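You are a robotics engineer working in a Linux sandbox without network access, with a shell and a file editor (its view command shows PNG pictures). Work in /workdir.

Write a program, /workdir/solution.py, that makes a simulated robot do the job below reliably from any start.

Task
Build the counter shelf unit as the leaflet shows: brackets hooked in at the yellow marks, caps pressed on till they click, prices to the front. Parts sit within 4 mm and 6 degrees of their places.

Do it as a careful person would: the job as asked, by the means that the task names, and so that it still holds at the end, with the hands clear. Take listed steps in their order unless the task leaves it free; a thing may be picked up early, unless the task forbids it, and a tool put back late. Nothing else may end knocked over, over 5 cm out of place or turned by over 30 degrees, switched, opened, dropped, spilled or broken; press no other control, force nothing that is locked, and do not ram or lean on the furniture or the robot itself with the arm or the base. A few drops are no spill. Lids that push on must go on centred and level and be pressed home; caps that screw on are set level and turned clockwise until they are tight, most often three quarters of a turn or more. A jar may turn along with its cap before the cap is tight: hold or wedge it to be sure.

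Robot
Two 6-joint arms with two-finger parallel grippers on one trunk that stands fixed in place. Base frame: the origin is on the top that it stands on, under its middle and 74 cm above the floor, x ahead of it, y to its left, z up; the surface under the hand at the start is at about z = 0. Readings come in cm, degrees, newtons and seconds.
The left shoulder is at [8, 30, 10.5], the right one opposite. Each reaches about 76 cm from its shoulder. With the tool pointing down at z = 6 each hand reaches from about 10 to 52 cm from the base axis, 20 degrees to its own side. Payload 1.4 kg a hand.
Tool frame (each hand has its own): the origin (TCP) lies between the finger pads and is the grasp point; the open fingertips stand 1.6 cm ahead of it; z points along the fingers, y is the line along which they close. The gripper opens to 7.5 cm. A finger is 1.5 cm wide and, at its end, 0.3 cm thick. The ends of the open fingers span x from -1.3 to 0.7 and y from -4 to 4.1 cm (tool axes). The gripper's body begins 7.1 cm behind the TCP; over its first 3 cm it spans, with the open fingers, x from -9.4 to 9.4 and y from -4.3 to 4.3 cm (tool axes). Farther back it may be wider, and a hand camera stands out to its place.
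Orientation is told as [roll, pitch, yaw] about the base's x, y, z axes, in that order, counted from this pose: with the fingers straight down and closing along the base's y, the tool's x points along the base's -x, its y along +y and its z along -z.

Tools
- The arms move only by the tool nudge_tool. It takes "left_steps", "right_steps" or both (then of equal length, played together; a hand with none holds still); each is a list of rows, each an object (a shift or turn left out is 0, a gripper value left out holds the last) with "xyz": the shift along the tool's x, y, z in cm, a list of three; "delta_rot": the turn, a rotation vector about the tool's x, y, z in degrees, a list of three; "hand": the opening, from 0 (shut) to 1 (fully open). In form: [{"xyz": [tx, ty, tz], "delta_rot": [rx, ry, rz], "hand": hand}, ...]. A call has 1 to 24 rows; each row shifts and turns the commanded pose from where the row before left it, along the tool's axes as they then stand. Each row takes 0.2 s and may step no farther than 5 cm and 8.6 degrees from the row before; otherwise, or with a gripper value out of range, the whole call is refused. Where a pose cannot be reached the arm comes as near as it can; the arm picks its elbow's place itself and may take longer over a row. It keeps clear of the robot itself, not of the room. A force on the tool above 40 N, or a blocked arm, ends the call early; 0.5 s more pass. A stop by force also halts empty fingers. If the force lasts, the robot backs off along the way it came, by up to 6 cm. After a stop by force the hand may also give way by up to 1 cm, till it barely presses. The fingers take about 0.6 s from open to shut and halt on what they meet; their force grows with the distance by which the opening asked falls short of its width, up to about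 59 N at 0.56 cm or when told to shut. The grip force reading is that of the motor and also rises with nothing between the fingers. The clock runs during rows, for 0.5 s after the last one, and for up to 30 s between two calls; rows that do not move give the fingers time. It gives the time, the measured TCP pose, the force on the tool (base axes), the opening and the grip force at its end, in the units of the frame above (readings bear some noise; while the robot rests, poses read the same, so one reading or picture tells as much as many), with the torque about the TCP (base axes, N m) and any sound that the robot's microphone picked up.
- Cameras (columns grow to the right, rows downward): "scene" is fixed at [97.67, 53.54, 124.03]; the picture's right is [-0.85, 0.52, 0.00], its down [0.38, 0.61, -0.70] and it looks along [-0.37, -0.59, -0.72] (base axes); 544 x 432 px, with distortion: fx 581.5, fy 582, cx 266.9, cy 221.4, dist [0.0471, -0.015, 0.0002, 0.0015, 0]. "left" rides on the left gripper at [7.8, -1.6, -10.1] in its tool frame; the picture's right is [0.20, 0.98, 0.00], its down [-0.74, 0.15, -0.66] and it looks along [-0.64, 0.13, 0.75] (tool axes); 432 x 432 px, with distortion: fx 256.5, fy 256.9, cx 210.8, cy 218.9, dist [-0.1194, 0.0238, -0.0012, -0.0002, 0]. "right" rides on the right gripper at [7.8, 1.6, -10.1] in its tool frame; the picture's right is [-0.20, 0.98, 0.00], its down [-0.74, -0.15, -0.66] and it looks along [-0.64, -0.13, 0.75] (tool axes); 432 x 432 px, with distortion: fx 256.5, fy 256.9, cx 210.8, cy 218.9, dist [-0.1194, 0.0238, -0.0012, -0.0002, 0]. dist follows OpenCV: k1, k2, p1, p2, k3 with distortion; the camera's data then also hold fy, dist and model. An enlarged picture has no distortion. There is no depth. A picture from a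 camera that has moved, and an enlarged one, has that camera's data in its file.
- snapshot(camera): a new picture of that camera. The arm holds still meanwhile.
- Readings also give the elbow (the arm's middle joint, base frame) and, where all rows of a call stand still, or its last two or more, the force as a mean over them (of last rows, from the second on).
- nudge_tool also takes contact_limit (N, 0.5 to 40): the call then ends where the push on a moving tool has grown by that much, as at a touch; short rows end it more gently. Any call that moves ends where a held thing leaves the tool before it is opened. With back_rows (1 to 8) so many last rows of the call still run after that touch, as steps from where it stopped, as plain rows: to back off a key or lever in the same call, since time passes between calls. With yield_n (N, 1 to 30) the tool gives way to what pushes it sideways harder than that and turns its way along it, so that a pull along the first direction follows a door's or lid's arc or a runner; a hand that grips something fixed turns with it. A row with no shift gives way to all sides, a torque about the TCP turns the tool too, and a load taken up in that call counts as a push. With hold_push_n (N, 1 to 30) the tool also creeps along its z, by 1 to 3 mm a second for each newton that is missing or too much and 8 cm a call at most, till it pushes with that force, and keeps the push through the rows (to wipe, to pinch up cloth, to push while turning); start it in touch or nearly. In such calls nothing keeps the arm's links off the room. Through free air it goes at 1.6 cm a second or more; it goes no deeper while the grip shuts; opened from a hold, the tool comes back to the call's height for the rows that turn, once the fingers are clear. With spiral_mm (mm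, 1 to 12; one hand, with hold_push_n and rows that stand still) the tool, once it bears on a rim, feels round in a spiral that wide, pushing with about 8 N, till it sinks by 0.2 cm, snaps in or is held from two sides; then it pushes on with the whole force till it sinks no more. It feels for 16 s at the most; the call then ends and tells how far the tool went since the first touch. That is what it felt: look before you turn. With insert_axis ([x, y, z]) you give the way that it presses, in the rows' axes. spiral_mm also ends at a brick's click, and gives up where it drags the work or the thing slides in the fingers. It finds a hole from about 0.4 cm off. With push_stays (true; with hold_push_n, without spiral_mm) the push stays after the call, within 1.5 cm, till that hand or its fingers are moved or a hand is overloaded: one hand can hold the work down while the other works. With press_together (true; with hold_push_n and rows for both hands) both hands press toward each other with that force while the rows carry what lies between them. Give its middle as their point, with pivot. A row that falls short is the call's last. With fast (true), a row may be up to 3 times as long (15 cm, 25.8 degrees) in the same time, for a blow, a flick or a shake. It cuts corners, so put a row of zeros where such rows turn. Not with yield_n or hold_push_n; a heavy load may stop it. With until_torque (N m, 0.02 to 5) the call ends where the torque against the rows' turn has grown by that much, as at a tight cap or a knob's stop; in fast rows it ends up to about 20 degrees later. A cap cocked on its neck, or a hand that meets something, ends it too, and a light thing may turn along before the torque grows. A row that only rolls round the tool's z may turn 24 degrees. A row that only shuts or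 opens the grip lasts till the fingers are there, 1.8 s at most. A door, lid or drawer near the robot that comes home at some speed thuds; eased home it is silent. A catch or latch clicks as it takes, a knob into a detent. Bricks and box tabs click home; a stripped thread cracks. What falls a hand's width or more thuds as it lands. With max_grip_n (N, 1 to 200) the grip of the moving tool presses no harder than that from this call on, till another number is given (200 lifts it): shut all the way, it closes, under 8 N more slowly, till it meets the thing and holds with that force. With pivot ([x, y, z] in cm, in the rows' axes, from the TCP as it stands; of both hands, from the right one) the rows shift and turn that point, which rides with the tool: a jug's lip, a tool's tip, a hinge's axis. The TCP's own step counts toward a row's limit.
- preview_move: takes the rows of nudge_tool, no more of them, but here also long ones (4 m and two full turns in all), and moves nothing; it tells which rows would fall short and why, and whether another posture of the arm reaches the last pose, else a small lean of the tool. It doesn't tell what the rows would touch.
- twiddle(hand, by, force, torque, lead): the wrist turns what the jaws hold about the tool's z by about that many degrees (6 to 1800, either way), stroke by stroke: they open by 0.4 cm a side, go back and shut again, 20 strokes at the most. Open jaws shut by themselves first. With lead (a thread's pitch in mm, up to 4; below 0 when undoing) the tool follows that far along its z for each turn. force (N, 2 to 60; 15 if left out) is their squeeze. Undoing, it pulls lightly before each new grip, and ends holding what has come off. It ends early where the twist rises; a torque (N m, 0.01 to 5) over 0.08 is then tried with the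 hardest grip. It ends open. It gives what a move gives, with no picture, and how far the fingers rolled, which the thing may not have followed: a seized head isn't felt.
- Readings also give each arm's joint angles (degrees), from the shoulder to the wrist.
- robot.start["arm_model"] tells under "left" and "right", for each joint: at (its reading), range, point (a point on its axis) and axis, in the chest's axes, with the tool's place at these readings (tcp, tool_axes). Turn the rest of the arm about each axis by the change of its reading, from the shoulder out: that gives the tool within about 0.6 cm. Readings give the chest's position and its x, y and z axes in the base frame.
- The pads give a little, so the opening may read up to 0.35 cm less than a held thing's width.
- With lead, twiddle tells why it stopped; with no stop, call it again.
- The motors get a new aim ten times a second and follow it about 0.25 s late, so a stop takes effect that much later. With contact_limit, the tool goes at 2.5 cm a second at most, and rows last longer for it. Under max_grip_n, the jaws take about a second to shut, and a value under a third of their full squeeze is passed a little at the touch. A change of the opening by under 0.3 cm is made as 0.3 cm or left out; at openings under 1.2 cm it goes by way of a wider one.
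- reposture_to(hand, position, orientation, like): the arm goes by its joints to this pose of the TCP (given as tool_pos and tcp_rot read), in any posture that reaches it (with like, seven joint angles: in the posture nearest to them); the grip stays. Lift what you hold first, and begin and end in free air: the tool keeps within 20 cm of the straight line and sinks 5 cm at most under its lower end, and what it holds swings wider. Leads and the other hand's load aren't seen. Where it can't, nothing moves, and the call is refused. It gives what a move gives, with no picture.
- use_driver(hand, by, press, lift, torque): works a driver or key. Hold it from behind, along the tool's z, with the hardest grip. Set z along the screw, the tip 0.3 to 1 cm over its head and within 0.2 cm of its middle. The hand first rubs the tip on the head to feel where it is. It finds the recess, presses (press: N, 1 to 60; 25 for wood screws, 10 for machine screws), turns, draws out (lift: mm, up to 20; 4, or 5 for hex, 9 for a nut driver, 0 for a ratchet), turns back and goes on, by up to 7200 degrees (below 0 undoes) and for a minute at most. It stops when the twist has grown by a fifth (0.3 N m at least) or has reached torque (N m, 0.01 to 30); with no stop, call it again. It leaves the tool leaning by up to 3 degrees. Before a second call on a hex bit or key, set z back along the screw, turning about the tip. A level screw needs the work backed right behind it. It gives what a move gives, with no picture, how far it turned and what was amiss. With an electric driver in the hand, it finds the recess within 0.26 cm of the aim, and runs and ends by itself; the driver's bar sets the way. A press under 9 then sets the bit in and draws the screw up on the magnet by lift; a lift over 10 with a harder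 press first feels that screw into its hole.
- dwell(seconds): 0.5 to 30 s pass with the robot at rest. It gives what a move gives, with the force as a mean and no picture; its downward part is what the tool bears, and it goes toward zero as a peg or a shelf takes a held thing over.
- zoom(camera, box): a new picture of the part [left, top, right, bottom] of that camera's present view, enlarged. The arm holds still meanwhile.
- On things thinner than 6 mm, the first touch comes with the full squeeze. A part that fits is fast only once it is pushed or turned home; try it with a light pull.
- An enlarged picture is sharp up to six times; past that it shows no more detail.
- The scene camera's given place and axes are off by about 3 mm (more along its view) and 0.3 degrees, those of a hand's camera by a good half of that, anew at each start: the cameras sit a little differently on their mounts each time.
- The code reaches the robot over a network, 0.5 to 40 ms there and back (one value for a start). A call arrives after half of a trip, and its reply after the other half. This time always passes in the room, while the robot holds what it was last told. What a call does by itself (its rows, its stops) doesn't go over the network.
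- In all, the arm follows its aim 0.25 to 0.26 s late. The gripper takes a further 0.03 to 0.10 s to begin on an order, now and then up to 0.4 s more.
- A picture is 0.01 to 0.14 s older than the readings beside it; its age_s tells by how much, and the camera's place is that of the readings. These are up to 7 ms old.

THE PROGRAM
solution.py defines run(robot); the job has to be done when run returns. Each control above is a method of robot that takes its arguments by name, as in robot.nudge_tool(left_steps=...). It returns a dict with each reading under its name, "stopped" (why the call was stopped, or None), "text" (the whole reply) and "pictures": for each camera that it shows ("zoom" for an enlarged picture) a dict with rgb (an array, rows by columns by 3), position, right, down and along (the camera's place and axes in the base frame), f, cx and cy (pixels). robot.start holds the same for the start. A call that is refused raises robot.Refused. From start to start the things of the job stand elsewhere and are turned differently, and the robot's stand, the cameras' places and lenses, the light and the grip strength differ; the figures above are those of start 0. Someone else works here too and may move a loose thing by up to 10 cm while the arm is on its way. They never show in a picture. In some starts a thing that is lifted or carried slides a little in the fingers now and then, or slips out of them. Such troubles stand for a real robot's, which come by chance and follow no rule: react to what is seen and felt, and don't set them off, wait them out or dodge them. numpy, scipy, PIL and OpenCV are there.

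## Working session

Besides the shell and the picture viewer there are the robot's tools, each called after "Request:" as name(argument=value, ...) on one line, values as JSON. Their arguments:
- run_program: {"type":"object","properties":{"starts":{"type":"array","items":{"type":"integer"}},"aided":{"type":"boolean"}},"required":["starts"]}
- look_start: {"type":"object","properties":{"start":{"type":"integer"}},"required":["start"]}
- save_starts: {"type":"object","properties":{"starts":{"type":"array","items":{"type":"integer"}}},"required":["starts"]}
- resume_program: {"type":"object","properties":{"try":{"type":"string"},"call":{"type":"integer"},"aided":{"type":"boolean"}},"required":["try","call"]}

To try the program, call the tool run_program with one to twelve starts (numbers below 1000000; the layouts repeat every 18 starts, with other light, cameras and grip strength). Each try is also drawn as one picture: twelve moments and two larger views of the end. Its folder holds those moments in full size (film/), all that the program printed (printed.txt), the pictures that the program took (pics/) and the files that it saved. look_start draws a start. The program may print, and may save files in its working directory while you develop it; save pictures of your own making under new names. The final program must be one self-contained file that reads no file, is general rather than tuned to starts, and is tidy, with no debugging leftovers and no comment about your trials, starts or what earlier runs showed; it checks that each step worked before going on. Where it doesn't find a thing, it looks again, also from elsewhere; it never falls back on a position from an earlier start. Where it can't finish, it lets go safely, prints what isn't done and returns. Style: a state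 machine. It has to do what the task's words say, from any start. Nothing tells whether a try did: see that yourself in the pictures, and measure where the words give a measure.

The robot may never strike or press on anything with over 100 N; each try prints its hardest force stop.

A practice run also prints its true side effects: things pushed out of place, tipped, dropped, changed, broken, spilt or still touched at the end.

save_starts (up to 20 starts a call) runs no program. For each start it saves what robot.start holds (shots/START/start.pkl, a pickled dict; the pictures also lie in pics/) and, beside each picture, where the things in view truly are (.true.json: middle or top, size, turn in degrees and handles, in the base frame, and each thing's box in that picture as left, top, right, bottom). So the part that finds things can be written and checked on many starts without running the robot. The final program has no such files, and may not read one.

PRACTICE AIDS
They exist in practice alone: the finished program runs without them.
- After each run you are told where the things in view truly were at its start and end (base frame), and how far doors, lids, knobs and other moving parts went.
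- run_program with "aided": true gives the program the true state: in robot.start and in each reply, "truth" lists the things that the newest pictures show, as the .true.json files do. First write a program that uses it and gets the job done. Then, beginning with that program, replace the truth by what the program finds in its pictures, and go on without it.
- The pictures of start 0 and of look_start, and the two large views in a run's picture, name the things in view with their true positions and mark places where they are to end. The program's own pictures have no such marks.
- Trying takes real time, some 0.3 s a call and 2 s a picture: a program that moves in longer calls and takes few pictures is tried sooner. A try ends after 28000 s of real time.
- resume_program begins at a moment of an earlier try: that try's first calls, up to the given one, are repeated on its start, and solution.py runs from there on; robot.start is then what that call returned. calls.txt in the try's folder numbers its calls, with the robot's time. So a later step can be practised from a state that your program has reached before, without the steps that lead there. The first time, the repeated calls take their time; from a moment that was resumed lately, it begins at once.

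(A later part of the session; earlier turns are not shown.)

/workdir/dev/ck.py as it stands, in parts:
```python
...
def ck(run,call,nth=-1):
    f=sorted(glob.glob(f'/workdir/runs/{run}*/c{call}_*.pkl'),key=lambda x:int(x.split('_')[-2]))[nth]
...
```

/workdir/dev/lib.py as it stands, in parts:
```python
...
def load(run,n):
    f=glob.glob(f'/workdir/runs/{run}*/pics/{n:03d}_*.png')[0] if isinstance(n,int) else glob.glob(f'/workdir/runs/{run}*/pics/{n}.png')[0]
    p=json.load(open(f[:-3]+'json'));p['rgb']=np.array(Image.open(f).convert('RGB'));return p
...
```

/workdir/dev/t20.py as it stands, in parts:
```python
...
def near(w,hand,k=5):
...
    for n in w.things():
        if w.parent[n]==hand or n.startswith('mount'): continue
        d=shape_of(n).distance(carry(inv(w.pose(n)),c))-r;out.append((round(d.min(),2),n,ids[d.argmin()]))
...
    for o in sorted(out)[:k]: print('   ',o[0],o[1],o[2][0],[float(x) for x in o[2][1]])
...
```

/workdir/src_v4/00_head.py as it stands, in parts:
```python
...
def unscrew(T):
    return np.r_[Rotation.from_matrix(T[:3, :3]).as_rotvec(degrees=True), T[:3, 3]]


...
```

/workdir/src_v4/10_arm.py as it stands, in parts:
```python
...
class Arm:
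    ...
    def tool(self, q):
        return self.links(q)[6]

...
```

```bash
cd /workdir; ./lr 056_start112 340 378; ./lr 056_start122 235 266; sed -n '369,373p' runs/056_start112/calls.txt | cut -c1-300; cat dev/ck.py dev/t20.py
```

```text
== 350 release upright 2 t496 cpu56
== 352 inspect upright 2 t500 cpu57
 see 355 upright 2 94/95 moved 0.30 0.03 -0.22 0.01 -0.02 0.04
== 355 pick panel 1 t500 cpu58
 reach right panel 1 0. -6. 5.7 0. 270. 40. 32. 30. 86. 26. 20. 19.
 see 360 panel 1 95/99 moved -0.02 -0.18 0.15 -0.00 -0.03 0.00
 see 363 panel 1 98/99 moved -0.06 -0.08 0.18 -0.02 -0.02 0.00
 gl 364 reach r err 0.11 0.05 0.09 | 0.06 -0.08 -0.10 F 2. -0. -0. 
 grip 365 right 0.24 51.2
 gl 366 pick r err -0.00 -0.10 -0.53 | -0.29 0.62 -0.19 F 2. 2. 1. 
== 367 bring panel 1 t527 cpu64
 see 369 panel 1 97/98 moved 0.09 0.08 -0.03 0.05 0.10 -0.01
== 369 offer panel 1 t527 cpu65
offer: something holds the right arm back
== 370 recover panel 1 t532 cpu65
== 370 bring panel 1 t532 cpu65
 see 372 panel 1 97/96 moved -0.11 0.41 0.08 -0.12 -0.05 -0.02
== 372 offer panel 1 t532 cpu66
 gl 374 relax r err 0.18 -0.57 -0.43 | -0.54 -0.69 -0.09 F -1. 1. 1. 
offer: something holds the right arm back
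== 374 recover panel 1 t536 cpu66
 gl 375 relax r err 0.17 -0.72 -0.37 | -0.37 -0.76 -0.09 F 1. 1. 0. 
== 375 bring panel 1 t537 cpu66
 see 377 panel 1 97/98 moved -0.27 0.26 -0.10 -0.05 -0.02 -0.03
== 377 offer panel 1 t537 cpu66
offer: something holds the right arm back
== 236 inspect upright 1 t354 cpu47
 see 239 upright 1 96/93 moved -0.06 -0.02 -0.13 0.04 -0.02 0.03
== 239 pick upright 2 t354 cpu48
 reach left upright 2 0. 0. 18. 0. 270. 50. -10. 4. 92. 66. 50. 67.
 see 245 upright 2 96/97 moved 0.08 -0.08 0.08 0.02 0.01 -0.02
 see 252 upright 2 91/98 moved 0.03 -0.01 0.57 0.02 -0.02 0.01
 gl 253 reach l err 0.29 0.10 -0.31 | 0.00 0.83 0.30 F 0. 0. -0. 
 grip 254 left 2.59 51.3
 gl 255 pick l err 0.10 0.29 -0.44 | 0.49 1.09 0.41 F -0. -1. -2. 
== 257 bring upright 2 t384 cpu51
 see 259 upright 2 93/99 moved -0.01 0.24 0.63 -0.05 -0.17 0.33
== 259 offer upright 2 t384 cpu51
 gl 261 relax l err 0.50 0.62 -0.03 | -1.37 0.20 1.08 F -0. 0. -3. 
offer: something holds the left arm back
== 261 recover upright 2 t389 cpu51
 gl 262 relax l err 0.43 0.56 -0.05 | -1.28 0.25 1.05 F -0. -1. -1. 
== 262 bring upright 2 t390 cpu51
 see 264 upright 2 93/98 moved 0.17 0.16 0.34 -0.12 -0.14 0.04
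== 264 offer upright 2 t390 cpu52
 gl 266 relax l err 0.47 0.57 0.02 | -1.33 0.32 0.74 F -0. -1. -2. 
offer: something holds the left arm back
369 526.9 s zoom
370 532.3 s nudge_tool
371 532.3 s zoom
372 532.4 s zoom
373 534.8 s nudge_tool
from aid import *
def ck(run,call,nth=-1):
    f=sorted(glob.glob(f'/workdir/runs/{run}*/c{call}_*.pkl'),key=lambda x:int(x.split('_')[-2]))[nth]
    job=Job.__new__(Job);job.__dict__.update(pickle.load(open(f,'rb'))[0]);upgrade(job.world);return job
import sys;sys.path.insert(0,'/workdir/dev')
from ck import *
def near(w,hand,k=5):
    balls=arm_balls(hand,w.opening[hand]);c,r=w.balls(hand);ids=[(l,tuple(b.round(1))) for l,bs in balls.items() for b in bs];out=[]
    for n in w.things():
        if w.parent[n]==hand or n.startswith('mount'): continue
        d=shape_of(n).distance(carry(inv(w.pose(n)),c))-r;out.append((round(d.min(),2),n,ids[d.argmin()]))
    c2,r2=w.balls(OTHER[hand]);d=(cdist(c,c2)-r2).min(1)-r;out.append((round(d.min(),2),'arm',ids[d.argmin()]))
    for o in sorted(out)[:k]: print('   ',o[0],o[1],o[2][0],[float(x) for x in o[2][1]])
if __name__=='__main__':
  for run,call in (('050_start105',853),('050_start105',896),('050_start108',815),('050_start108',817)):
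    j=ck(run,call);w=j.world;print(run,call,j.true_joints('right').round(),'cap in tool',carry(inv(w.pose('right'))@w.pose('cap 1'),(0,0,1.4)).round(1));near(w,'right')
```

```bash
cd /workdir; cat > dev/t38.py <<'E'
from t20 import *
for run,calls,h in (('056_start112',(369,370,374,377),'right'),('056_start122',(259,261,266),'left')):
  for c in calls:
    j=ck(run,c);w=j.world;print(run,c,'q',w.joints[h].round(1),'order',j.order[h].round(1),'sag',j.sag[h].round(1));near(w,h,3)
E
python dev/t38.py; ./v 056_start112 372 377; cp tmp/a.png tmp/b.png; ./v 056_start122 264
```

```text
056_start112 369 q [31.9 28.6 69.8 41.7 19.7 19.1] order [31.7 27.7 70.4 42.1 20.5 19.1] sag [-0.3 -0.7  0.7  0.5  0.7 -0.1]
    5.79 panel 2 6 [0.3, -0.3, 1.3, 0.4]
    7.92 panel 3 6 [0.3, -0.3, 1.3, 0.4]
    9.12 upright 1 1 [0.0, 0.0, 21.0, 3.2]
056_start112 370 q [78.6  3.6 51.4 73.9 -9.1 -2.1] order [78.8  5.2 49.  75.  -9.1 -1.2] sag [-0.3 -0.7  0.7  0.5  0.7 -0.1]
    7.55 pole 6 [-0.4, 3.4, -7.6, 1.4]
    8.39 upright 2 6 [0.3, -0.3, 1.3, 0.4]
    8.78 upright 1 6 [8.4, 1.7, -10.9, 1.6]
056_start112 374 q [87.4  8.1 47.4 80.5  2.1 -5.3] order [87.1  9.4 44.4 82.   2.2 -5. ] sag [-0.3 -0.7  0.7  0.5  0.7 -0.1]
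    4.89 pole 6 [-3.0, 3.4, -7.6, 1.4]
    6.85 upright 2 6 [0.3, -0.3, 1.3, 0.4]
    8.6 upright 1 6 [8.4, 1.7, -10.9, 1.6]
056_start112 377 q [87.4  5.8 51.2 79.3  2.8 -5.7] order [87.1  7.3 48.1 80.8  2.8 -5.4] sag [-0.3 -0.7  0.7  0.5  0.7 -0.1]
    4.96 pole 6 [-3.0, 3.4, -7.6, 1.4]
    6.96 upright 2 6 [0.3, -0.3, 1.3, 0.4]
    8.16 upright 1 6 [8.4, 1.7, -10.9, 1.6]
056_start122 259 q [-9.6  8.8 72.8 79.8 49.6 65.4] order [-9.7  6.4 72.8 79.3 49.7 64.2] sag [ 0.  -1.5  0.3 -0.  -0.9 -1.1]
    11.67 clutter 1 [0.0, 0.0, 0.0, 4.6]
    12.01 base 1 [0.0, 0.0, 0.0, 4.6]
    18.77 panel 1 6 [0.3, 1.4, 1.3, 0.4]
056_start122 261 q [-46.5 -42.9 107.4  68.9  34.9  25.7] order [-52.5 -43.6 106.5  66.4  30.3  21.3] sag [ 0.  -1.5  0.3 -0.  -0.9 -1.1]
    10.5 wall 2 [-6.5, 0.0, 1.5, 3.7]
    10.97 base 1 [0.0, 0.0, 0.0, 4.6]
    12.88 clutter 1 [0.0, 0.0, 0.0, 4.6]
056_start122 266 q [-43.6 -42.8 107.6  70.5  38.   28.7] order [-49.7 -44.  107.1  67.5  33.1  23.7] sag [ 0.  -1.5  0.3 -0.  -0.9 -1.1]
    9.92 wall 2 [-6.5, 0.0, 1.5, 3.7]
    11.02 base 1 [0.0, 0.0, 0.0, 4.6]
    12.79 clutter 1 [0.0, 0.0, 0.0, 4.6]
```

View /workdir/tmp/b.png

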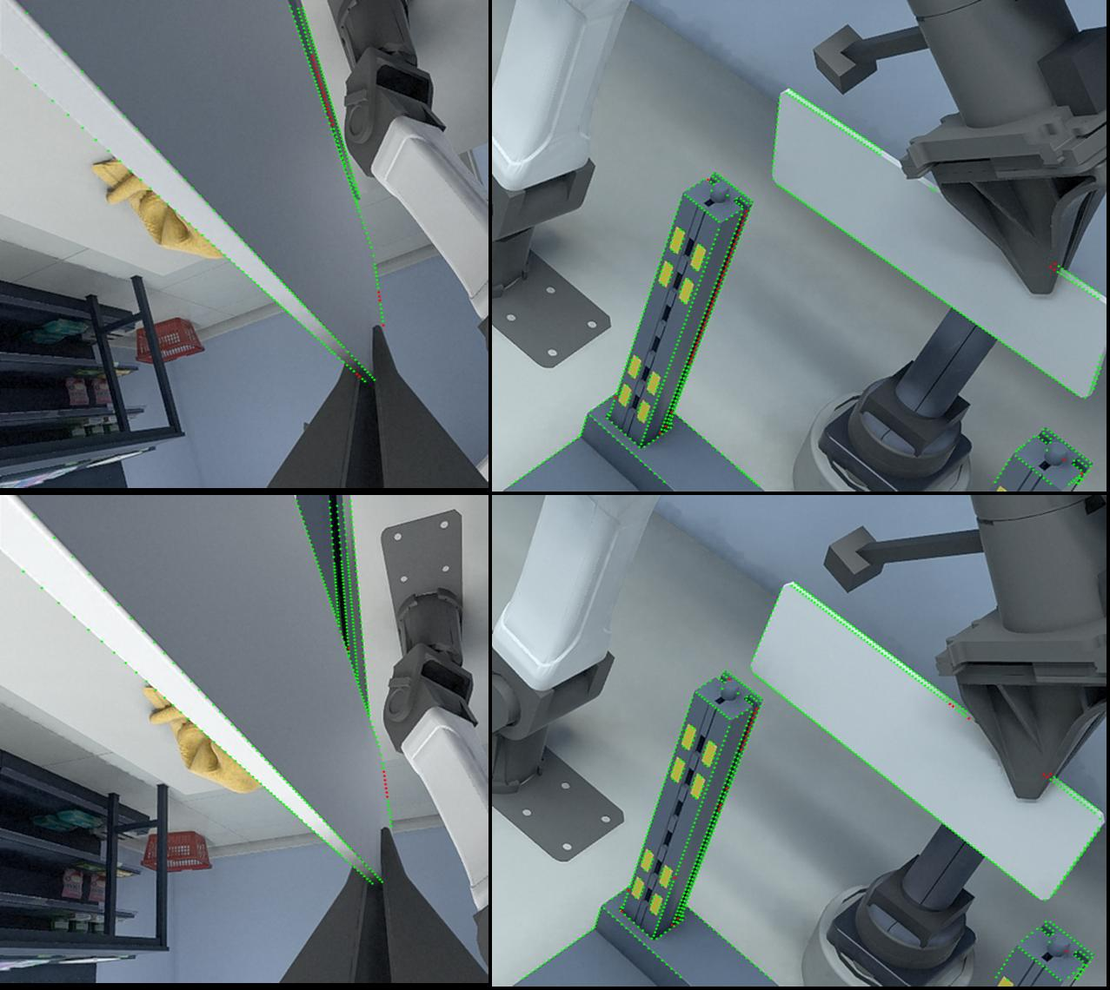

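```bash
cd /workdir; ./lr 056_start115 970 1010; ./lr 056_start115 738 760;  ./lr 056_start121 924 950; ./lr 056_start117 819 830; ls runs/056_start115/v09[789]* runs/056_start115/v9[789]*
```

```text
== 970 pick rail 2 t1434 cpu204
 reach left rail 2 0. 0. -0.2 0. 270. 35. -42. 37. 80. 40. -23. -41.
 see 976 rail 2 98/99 moved -0.07 0.10 -0.25 -0.05 -0.02 0.00
 see 983 rail 2 98/98 moved -0.01 0.01 0.15 0.01 0.00 -0.00
 gl 984 reach l err 0.02 -0.41 0.96 | -0.42 -0.69 -0.56 F -2. -1. 4. 
 grip 985 left 0.0 46.0
pick: the left hand did not get the rail 2
== 985 recover rail 2 t1459 cpu207
== 989 pick rail 2 t1467 cpu208
 reach left rail 2 0. 0. -0.2 0. 270. 35. -42. 37. 80. 40. -23. -41.
 see 994 rail 2 98/99 moved 0.10 0.01 -0.20 -0.17 -0.41 -0.07
 see 1001 rail 2 98/98 moved -0.06 -0.02 0.02 0.00 -0.01 0.00
 gl 1002 reach l err -0.11 -0.35 0.99 | -0.35 -0.63 -0.64 F -2. -1. 3. 
 grip 1003 left 0.0 45.8
pick: the left hand did not get the rail 2
== 1003 recover rail 2 t1489 cpu212
== 1007 pick rail 2 t1497 cpu213
 reach left rail 2 0. 0. -0.2 0. 270. 35. -42. 38. 78. 40. -23. -41.
 see 1012 rail 2 99/99 moved 0.13 -0.10 -0.03 -0.22 -0.14 -0.04
 see 1017 rail 2 98/98 moved -0.06 0.01 -0.10 -0.01 -0.02 0.00
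 gl 1018 reach l err 0.03 -0.56 1.06 | -0.58 -0.93 -0.20 F 0. -1. 4. 
 grip 1019 left 0.0 45.6
pick: the left hand did not get the rail 2
== 738 pick rail 1 t1072 cpu148
 reach left rail 1 0. 0. -0.2 0. 270. 20. -40. 53. 49. 64. -10. -44.
 gl 743 relax l err 0.69 -0.68 1.89 | -2.36 -1.81 -0.06 F -2. 2. -1. 
pick: something holds the left arm back
== 743 recover rail 1 t1087 cpu151
 gl 744 relax l err 0.62 -0.66 1.69 | -2.25 -1.69 -0.04 F -2. 1. -1. 
== 747 pick rail 1 t1094 cpu151
 reach left rail 1 0. 0. -0.2 0. 270. 20. -40. 53. 49. 64. -10. -44.
 see 751 rail 1 99/99 moved -0.01 -0.08 -0.18 -0.05 -0.02 -0.00
 see 758 rail 1 98/98 moved 0.03 -0.03 0.15 -0.00 -0.00 0.01
 gl 759 reach l err 0.06 -0.39 0.63 | -0.52 -0.86 -0.23 F -1. 2. -1. 
 grip 760 left 0.84 60.3
 gl 761 pick l err 0.20 -0.31 0.08 | -0.00 -0.14 -0.13 F 2. -2. -0. 
== 924 pick shelf 2 t1306 cpu205
 reach right shelf 2 4.98 -6. 1.4 0. 270. 20. -47. 53. 48. 65. -13. -46.
 gl 929 relax r err 0.64 -0.01 0.26 | -0.25 -0.17 0.23 F 1. -0. -0. 
pick: something holds the right arm back
== 929 recover shelf 2 t1323 cpu208
 gl 930 relax r err 0.55 0.09 0.67 | -0.63 -0.59 0.22 F 0. 0. -0. 
== 932 pick shelf 2 t1327 cpu208
 reach right shelf 2 4.98 -6. 1.4 0. 270. 20. -47. 53. 48. 65. -13. -46.
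 gl 935 relax r err 0.35 -0.16 0.41 | -0.98 -0.26 0.20 F -1. 1. -1. 
pick: something holds the right arm back
== 935 recover shelf 2 t1338 cpu214
== 937 pick shelf 2 t1341 cpu214
 reach right shelf 2 4.98 -6. 1.4 0. 270. 20. -47. 53. 48. 65. -13. -46.
 gl 940 relax r err 0.63 -0.26 0.81 | -1.32 -0.21 0.28 F -2. 1. -1. 
pick: something holds the right arm back
== 940 recover shelf 2 t1353 cpu221
 gl 941 relax r err 0.70 -0.09 0.59 | -1.05 -0.55 0.31 F -2. 0. 0. 
== 943 pick shelf 2 t1358 cpu221
 reach right shelf 2 4.98 -6. 1.4 0. 270. 20. -47. 53. 48. 65. -13. -46.
 see 947 shelf 2 87/98 89/98 87/98 87/99 moved -0.32 -0.39 -0.17 -0.00 -0.01 -0.02
 see 954 shelf 2 88/96 moved 0.18 -0.07 -0.10 -0.02 -0.03 -0.00
 gl 955 reach r err 0.18 -0.13 0.55 | -0.36 -0.53 0.03 F -2. 2. -0. 
 grip 956 right 0.26 54.7
 gl 957 pick r err -0.06 0.35 -1.61 | 2.21 1.18 -0.12 F 1. -2. -2. 
== 819 pick shelf 1 t1184 cpu153
 reach right shelf 1 4.98 -8. 1.4 0. 270. 0. -12. 42. 69. 71. -0. -14.
 see 825 shelf 1 90/93 moved -0.34 -0.49 0.07 0.01 -0.01 -0.17
 see 832 shelf 1 93/92 moved 0.07 -0.49 0.14 -0.10 -0.00 -0.01
 gl 833 reach r err 1.21 0.57 1.69 | 0.14 -3.59 0.19 F 1. 2. 9. 
 grip 834 right 0.0 40.7
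pick: the right hand did not get the shelf 1
runs/056_start115/v970.jpg
runs/056_start115/v976.jpg
runs/056_start115/v983.jpg
runs/056_start115/v994.jpgls: cannot access 'runs/056_start115/v09[789]*': No such file or directory
```

```bash
cd /workdir; cat > dev/t38.py <<'E'
from t20 import *
for run,h in (('056_start115','left'),('056_start121','right')):
  F=sorted(glob.glob(f'runs/{run}/c*_*.pkl'),key=lambda x:int(x.split('_')[-2]))
  last=None
  for f in F:
    d,name,n=pickle.load(open(f,'rb'));w=d['world']
    if name not in('bring','pick','enter','calibrate','clear_way') or last is not None and np.abs(last-w.joints[h]).max()<1: continue
    last=w.joints[h]
    A,B=RECKONED[h].tool(d['order'][h]),RECKONED[h].tool(w.joints[h])
    print(n,name[:5],w.joints[h].round().astype(int),'lag',(d['order'][h]-w.joints[h]).round(1),'xyz',(B-A)[:3,3].round(1),(A[:3,:3]@unscrew(inv(A)@B)[:3]).round(1))
E
python dev/t38.py | tr -d '[]' | sed 's/  */ /g'
```

```text
28 calib -60 -20 80 59 0 0 lag -0.1 -0.1 -0.1 0.1 -0. 0.1 xyz 0.1 -0.1 -0.1 0. 0.1 0.1
58 clear 40 -21 80 59 0 0 lag -0.3 0.3 -0.4 -0.1 -0.3 -0.4 xyz -0.2 -0. -0.2 0. 0.3 -0.1
160 pick -16 -6 135 37 30 -109 lag 0.8 -1. 0.7 0.7 0.5 1. xyz 0.3 -0.4 -0.1 0.3 0.1 0.2
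174 bring -14 21 82 35 65 43 lag 0.4 -1.3 -0.1 -0.8 1.9 0.2 xyz 0.2 -0.1 -1.5 1.8 2. 0.9
196 enter -82 -15 127 -4 10 1 lag -0.5 -2.2 -0.4 -2.7 -0.2 -0.3 xyz 0.3 0.2 -2.9 5.2 0.5 0.2
219 pick -81 -25 142 -13 10 1 lag -0.3 -1.6 0.4 0.7 -0.3 -0.3 xyz 0.2 -0.4 -0.4 0.6 -0.1 -0.1
234 bring -27 11 71 65 43 45 lag 0.6 -1.6 -0.3 -0.8 2. 0.6 xyz 0.2 -0. -1.6 2.6 2.2 0.9
247 enter -66 -44 114 62 21 15 lag 0.3 -1.2 -0.9 -1.5 0.8 -0.1 xyz 0.1 0.2 -1.4 3.5 0.9 0.3
265 pick -51 -55 122 66 32 25 lag 0.8 -0.9 -0.4 1.6 0.8 0.8 xyz 0.4 -0.5 -0.1 0.1 -0. 0.2
283 bring 39 -21 80 59 -1 0 lag 1.2 0.5 -0.5 0.4 1. 0.3 xyz 0.1 -0.3 0.1 0.4 -0.2 -0.1
304 enter -36 -46 108 58 38 -1 lag 2.4 -0.4 -0.8 2.1 2.2 1.5 xyz 0.3 -0.6 -0.2 0.1 0. 0. 
344 bring 39 -21 80 60 0 0 lag 2. 0.3 -0.6 0.5 1.6 1.1 xyz 0.4 -0.5 -0.1 -0.1 -0.2 0. 
359 enter -20 -39 109 54 74 53 lag 0.9 -0.3 -0.9 3.2 1.2 1.8 xyz 0.6 -0.4 -0.2 0.2 -0.4 0.3
394 bring 39 -21 79 61 -1 1 lag 2.5 0.1 -0. 0.1 2.1 1. xyz 0.4 -0.6 0.1 0.2 -0.1 -0.2
408 enter -40 -31 90 71 48 45 lag 0.6 -0.1 -1.1 1.9 0.8 0.8 xyz 0.4 -0.4 -0.3 -0. -0.2 0.3
447 pick 39 -21 79 60 -1 1 lag 1.7 0.3 -0.5 0.5 1.3 0.6 xyz 0.3 -0.4 -0. 0.3 -0.1 -0.2
476 enter -52 4 72 61 73 86 lag -0.1 -1. 0.5 0.1 0.5 -0.5 xyz 0.5 -0.4 -0.4 0.2 -0.4 0.3
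503 bring 39 -22 81 59 0 0 lag 1.9 1.1 -1.5 0.9 1.5 0.6 xyz 0.2 -0.6 -0.2 0.4 -0.3 -0.3
522 enter -21 -33 100 78 45 -58 lag 1.4 -0.5 -0.2 2.2 1. 1.7 xyz 0.5 -0.5 -0. 0. -0.3 0.2
549 bring 39 -21 80 60 0 0 lag 2.3 0.7 -1. 0.5 1.7 1. xyz 0.3 -0.7 -0.2 0.1 -0.1 -0.2
564 bring -9 -13 136 -21 25 -100 lag 0.6 -0.8 0.2 0.3 0.6 -0.2 xyz 0.2 -0.3 -0.4 0.3 0.2 -0.1
582 bring -4 -2 133 -37 60 -89 lag 0.7 -0.9 0.2 0.3 0.9 0.2 xyz 0.3 -0.4 -0.3 -0. 0.5 0.2
599 enter -26 -25 122 68 69 88 lag 0.4 -0.9 0. 2.1 0.5 1.5 xyz 0.5 -0.3 -0.3 0.4 0.1 0.2
629 bring 39 -22 81 60 -1 1 lag 1.9 0.4 -0.9 0.5 1.6 0.7 xyz 0.3 -0.4 -0.2 0.1 0. -0.1
641 bring -6 15 111 8 42 -94 lag 0.4 -1.1 0.8 0.2 0.2 0.1 xyz 0.3 -0.3 -0.3 0.1 0.2 -0.2
656 enter -38 16 94 87 15 -36 lag 0.1 -1.4 1. 1. 0.6 0.2 xyz 0.7 -0.4 -0.5 0.2 -0.8 -0.1
674 pick -38 14 92 83 9 -37 lag 0.3 -1.1 1.3 -0.4 0. 0.4 xyz 0.2 -0.4 -0. 0.2 0.2 0.1
687 bring 39 -21 80 60 -1 0 lag 1.2 -0.4 0.4 -0. 1.1 0.5 xyz 0.4 -0.2 0.1 0.1 0.1 -0. 
704 bring -55 9 106 2 17 45 lag -0.2 -0.9 0.5 -1.4 0. -0.2 xyz 0.1 0.1 -0.8 1.5 0.8 0.1
721 enter -38 -29 140 14 48 26 lag 0.3 -1.5 -0.5 -1. 1.7 -0.6 xyz 0.2 0.2 -1.4 2.5 1.1 0.9
738 pick -29 -34 137 28 57 35 lag 0.4 -1. -0.1 1. 0.3 0.2 xyz 0.2 -0.2 -0.3 0.2 0.2 -0.1
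747 pick 38 -22 80 58 -1 -2 lag 2.2 0.2 -0.6 0.7 1.8 1.2 xyz 0.5 -0.5 -0.1 -0. -0.3 -0.1
761 bring -40 58 26 79 -11 -43 lag 0. -4.1 6.4 -3.3 0.3 -0. xyz 0.3 -0.2 -0.6 0.8 0.6 0. 
773 enter -60 9 82 71 16 27 lag -0.2 -1. 0.5 0.1 0.6 -0.1 xyz 0.4 -0.2 -0.3 0.6 -0.3 0.3
794 pick -61 12 72 77 16 26 lag -0.3 -0.7 0.7 0.1 0.1 -0.4 xyz 0.4 -0.2 -0.1 -0.1 -0.3 0.1
804 bring 37 -22 81 59 -1 -1 lag 2.4 0.4 -0.4 0.1 1.9 0.9 xyz 0.3 -0.7 -0. 0.2 -0. -0.3
815 enter -43 13 88 69 64 -18 lag -0.1 -0.5 0.3 0.2 0.9 -0. xyz 0.3 -0.1 -0.4 0.6 -0.7 0.2
857 bring 39 -21 81 59 0 0 lag 1.6 0.2 -1.1 1. 1.3 1. xyz 0.5 -0.3 -0.2 -0.1 -0.3 0.1
873 bring -30 11 111 -8 -5 -72 lag 0.2 -0.8 0.6 0.3 0.4 -0.3 xyz 0.3 -0.2 -0.2 0.4 -0.2 0. 
887 enter -6 -42 161 -29 66 -91 lag 1. -1.8 0.1 1.4 0.9 -0.9 xyz 0.4 -0.3 -0.3 0.3 -0.5 -0. 
908 pick 3 -27 167 -51 75 -94 lag 1.2 -2.1 0.3 1.5 1. -0.5 xyz 0.3 -0.3 -0.3 0.1 -0.3 -0.2
919 bring 40 -21 80 60 0 -1 lag 1.2 -0.4 -0.1 0.5 0.7 0.7 xyz 0.5 -0.1 -0. -0.2 -0.3 -0.2
934 bring -49 -3 116 4 -5 36 lag 0.3 -0.8 0.8 -2.2 0.5 -0. xyz -0.2 0.1 -0.8 1.9 1.3 0.1
951 enter -28 -28 110 53 56 37 lag 0.5 -1.1 -0.5 -0.5 2.6 -0.2 xyz 0.6 0.1 -1.2 2.5 0.8 1.3
970 pick -21 -27 101 64 62 44 lag 0.7 -0.7 0.4 0.9 0.8 0.3 xyz 0.4 -0.3 0. 0.3 -0.5 -0.1
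989 pick 38 -21 81 59 -1 -1 lag 1.6 -0.3 -0.1 0.2 1.4 0.9 xyz 0.4 -0.3 -0.1 -0.2 0.1 0. 
1007 pick 38 -22 82 58 -1 -1 lag 1.6 0.7 -1.3 0.7 1.4 0.9 xyz 0.2 -0.4 -0.3 -0. -0.1 0.1
1023 pick 38 -21 81 58 -2 -1 lag 1.8 -0.5 -0.4 1.1 1.4 1. xyz 0.8 -0.1 -0.1 0. -0.3 -0.1
1088 pick 38 -20 80 59 -1 -1 lag 1.8 -0.6 0.7 -0.3 1.4 0.8 xyz 0.5 -0.3 0.1 -0.1 0.1 -0.1
1119 bring -43 37 67 49 -24 -41 lag -0. -1. 1.3 -0.6 -0.2 -0.5 xyz 0.1 -0.2 -0.2 0.4 0.4 -0.5
1132 enter -54 4 62 82 24 28 lag -0.3 -1. 0.7 -0.3 0.2 -0.5 xyz 0.4 -0.1 -0.2 0.6 -0.1 -0. 
28 calib -57 -20 79 60 0 0 lag 0. 0. 0.3 -0.3 -0.1 0.2 xyz -0.1 0.1 0.1 -0.1 0.2 -0. 
54 clear -15 -21 80 60 0 0 lag 0.2 0.3 -0.3 -0. 0.1 0.1 xyz -0.1 -0.1 -0.1 -0. 0.1 -0.1
73 clear -14 -20 79 60 1 1 lag -0.9 -0.4 0.9 -0.7 -0.9 -0.5 xyz 0. 0.2 0.2 0. 0.2 -0.2
155 pick 24 -8 126 43 -27 -63 lag -0.5 0. -0.2 0.4 -0.4 -0.7 xyz -0.1 0.2 -0.1 -0.2 0. -0.2
168 bring -14 -20 80 59 1 0 lag -0.9 -0.1 -0.5 0.4 -0.6 0. xyz 0.3 0.3 -0.2 -0.3 0.2 0.4
184 enter 13 -1 132 75 -21 89 lag -0.8 -0.4 0.3 0.5 0. -0.4 xyz 0.1 0.2 -0.1 -0. -0.3 0.5
223 bring -14 -21 81 59 1 0 lag -1.2 0.2 -1.2 0.7 -0.9 -0.5 xyz 0.2 0.4 -0.4 0.1 0.2 0.2
247 enter 55 23 84 63 -61 -105 lag -0.3 0.4 -0.3 -0.2 -0.5 -0.4 xyz -0.2 -0.2 -0. -0.6 -0.2 0. 
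281 bring 24 29 69 42 13 16 lag -0.3 -1.1 0.7 -1. -0. -0. xyz -0.1 0.2 -0.7 -0.5 1.2 0.3
298 enter 79 7 49 82 -8 -9 lag 0.1 -0.2 -0.5 -0.3 -0.1 -0. xyz 0. -0. -0.5 -1. 0.2 -0.1
326 pick 81 -21 122 30 -5 1 lag 0.2 -0.1 -0.1 0. 0.2 0.3 xyz 0. -0. -0.1 -0.2 -0.1 0.2
342 bring 19 28 71 41 10 12 lag 0. -0.9 0.2 -0.5 0.1 0.2 xyz -0. -0. -0.8 -0.5 1.2 0.2
362 enter 79 8 47 82 -8 -9 lag 0.1 -0.2 0. -0.7 0.3 0.2 xyz -0. -0.1 -0.2 -0.8 0.3 0.3
384 pick 77 -7 92 52 -12 2 lag 0.4 0.1 -0.6 0.6 0.2 0.4 xyz 0.3 0. -0.2 0.1 -0.2 0. 
394 bring 19 3 106 26 11 11 lag 0.1 -0.9 0.2 -0.8 0.3 0.1 xyz -0.2 0. -0.8 -0.4 1.6 0.3
417 enter 73 -15 73 76 -13 -13 lag 0.8 -0.1 -0.4 -0.9 0.7 0.4 xyz 0.1 -0.3 -0.5 -1.2 0.6 0. 
440 pick 70 -27 92 69 -15 -15 lag 0.7 0. -0.6 0.3 0.7 0.8 xyz 0.2 0. -0.3 -0.1 -0. 0.4
454 bring -7 5 125 18 -42 -49 lag -0.2 -0.4 0.1 0. -0.1 0. xyz 0. 0.1 -0.2 -0. 0.2 0.2
467 enter 49 -36 94 79 -31 -31 lag 1.3 -0.3 0.5 -0.8 1. 1.5 xyz 0.1 -0.1 0.1 -0. -0.1 0.4
481 pick 48 -33 87 79 -34 -28 lag 1.5 0.1 -0.1 -0.6 1.1 1.2 xyz 0.1 -0.2 -0. 0.1 -0.1 -0. 
493 bring 4 6 123 5 16 15 lag -0. 0.2 -0.4 0.4 0.4 0.3 xyz -0.1 0.1 -0. 0.1 -0.1 0.5
506 enter 79 3 68 61 -9 -8 lag 0.3 0.4 -0.5 0. 0.2 0.3 xyz 0.1 -0.2 -0.1 -0.1 -0. 0. 
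519 pick 78 10 49 75 -10 -10 lag 0.4 0.6 -0.6 -0.1 0.3 0.4 xyz 0.1 -0.3 0. -0. -0.1 0.2
532 bring -8 26 77 65 -2 -8 lag 0.1 -0.8 0.6 0. 0. 0.1 xyz 0.2 -0.1 -0.2 0. 0.2 0. 
546 bring 42 4 105 25 -42 23 lag 0.2 -0.4 -0.4 0.4 0. 0.2 xyz 0.1 -0. -0.5 -0.3 0.2 -0.1
560 enter 5 -30 137 76 -54 -103 lag 1. -1.5 0.1 -0.5 -0.5 1.9 xyz 0.2 -0.3 -0.3 -0.4 0.3 0.1
586 enter 16 -34 120 73 -25 90 lag 0.1 -0.7 0.3 0.3 -0.4 0.2 xyz 0.4 -0. -0.1 -0.5 -0.2 -0.1
622 bring -37 -2 131 -4 -31 -22 lag -0.4 -1.2 0.2 -0.5 -0.5 0.1 xyz 0.1 0.1 -0.8 0.6 1.4 -0. 
635 bring 32 -28 124 28 19 -47 lag 0.4 -0.4 -0.3 0.5 0.5 0.5 xyz 0.2 -0. -0.3 -0.3 0.2 0.2
656 enter 37 -19 128 32 -42 -40 lag 0.6 -0.1 -0. -0.9 0.2 0.5 xyz 0. -0.3 -0.2 -0.5 0.5 -0.2
683 pick -15 -20 80 59 0 0 lag 0.7 -0. -0.3 0.4 0.6 0.5 xyz 0.1 -0.3 -0.1 -0.2 0. 0.1
696 bring -32 44 54 81 0 -33 lag -0.3 -2.2 0.9 -0. 1. -0.1 xyz 0.5 0.3 -1.2 1.5 0.6 0.2
713 bring 17 -32 146 3 40 101 lag 0.7 -0.8 -0.1 1. 1.2 0.5 xyz 0.3 0. -0.3 0.2 0.2 0.5
741 enter 36 -25 108 53 -26 97 lag 0.5 -0.3 0.2 -0.5 0.8 0.7 xyz 0. -0.1 -0. -0. 0.3 0.4
777 bring -14 -21 80 58 1 1 lag -0.9 -0.3 -0.2 0.2 -0.7 -0.4 xyz 0.3 0.3 -0.2 0.1 0.2 0.1
793 enter 14 -36 128 52 -32 -27 lag 1.3 -1.3 1. -0.8 0.7 1.2 xyz 0.4 -0.3 0.1 -0.2 0.5 -0.1
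825 bring -21 18 92 41 -10 -19 lag 0. -1.2 0.9 -0.9 0.1 0.1 xyz 0.1 -0. -0.5 0.4 1.1 0.1
841 enter 59 -14 90 85 24 54 lag 1. 0.3 -0.7 0.3 0.6 1.1 xyz 0.1 -0.3 -0.3 -0.4 0.6 0.2
862 pick 60 -20 88 80 25 47 lag 0.8 0.2 -0.5 0.4 0.7 0.9 xyz 0.1 -0.2 -0.2 -0.2 0.3 0.2
876 bring -16 9 102 39 -8 -15 lag -0. -1.3 0.9 -0.5 -0.1 0.2 xyz 0.2 -0.1 -0.4 0.1 0.9 0.2
891 bring 1 -9 97 60 -9 16 lag 0.4 -0.9 0.3 0.1 0.2 0.5 xyz 0.3 -0.2 -0.2 -0.1 0.4 0.2
904 enter 37 -14 97 53 -50 -31 lag 0.7 -0.4 0.4 -0.6 0.3 0.8 xyz 0.3 -0.2 -0.1 -0.2 -0.1 -0.1
932 pick -15 -21 81 59 0 0 lag 0.4 0.1 -0.5 0.2 0.7 0.4 xyz 0. -0. -0.2 0. 0.2 0.4
937 pick -15 -20 79 59 -1 0 lag 0.9 -0.6 -0. 0. 1. 0.9 xyz 0.2 -0.3 -0.3 -0.1 0.6 0.4
943 pick -14 -21 80 59 1 0 lag 0. -0.2 -0.5 0.4 0.3 0.5 xyz 0.2 -0. -0.3 -0.2 0.3 0.4
958 bring -47 60 24 80 -15 -46 lag -0.2 -3.3 3.8 -1.9 0.4 -0.1 xyz 0.3 0.1 -1.2 1.4 0.7 0.2
977 bring -2 -4 92 57 1 89 lag 0.1 -0.8 0.1 0.4 -0.1 0.3 xyz 0.3 -0.1 -0.4 -0.2 0.4 0.1
998 enter 32 -29 91 75 -27 19 lag 1.3 -0.5 0.6 -1. 0.9 1.4 xyz 0.2 -0.3 -0. -0.3 0.2 0.3
1031 bring -15 -20 80 58 0 1 lag 0.1 -0.9 0.4 0.2 0.4 0.3 xyz 0.4 -0.1 -0.1 0. 0.3 0.4
1044 enter 39 -39 98 59 -19 -11 lag 2. -0.6 0.1 -0.1 1.7 0.9 xyz 0.4 -0.1 -0.1 -0.1 0.2 -0.1
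```

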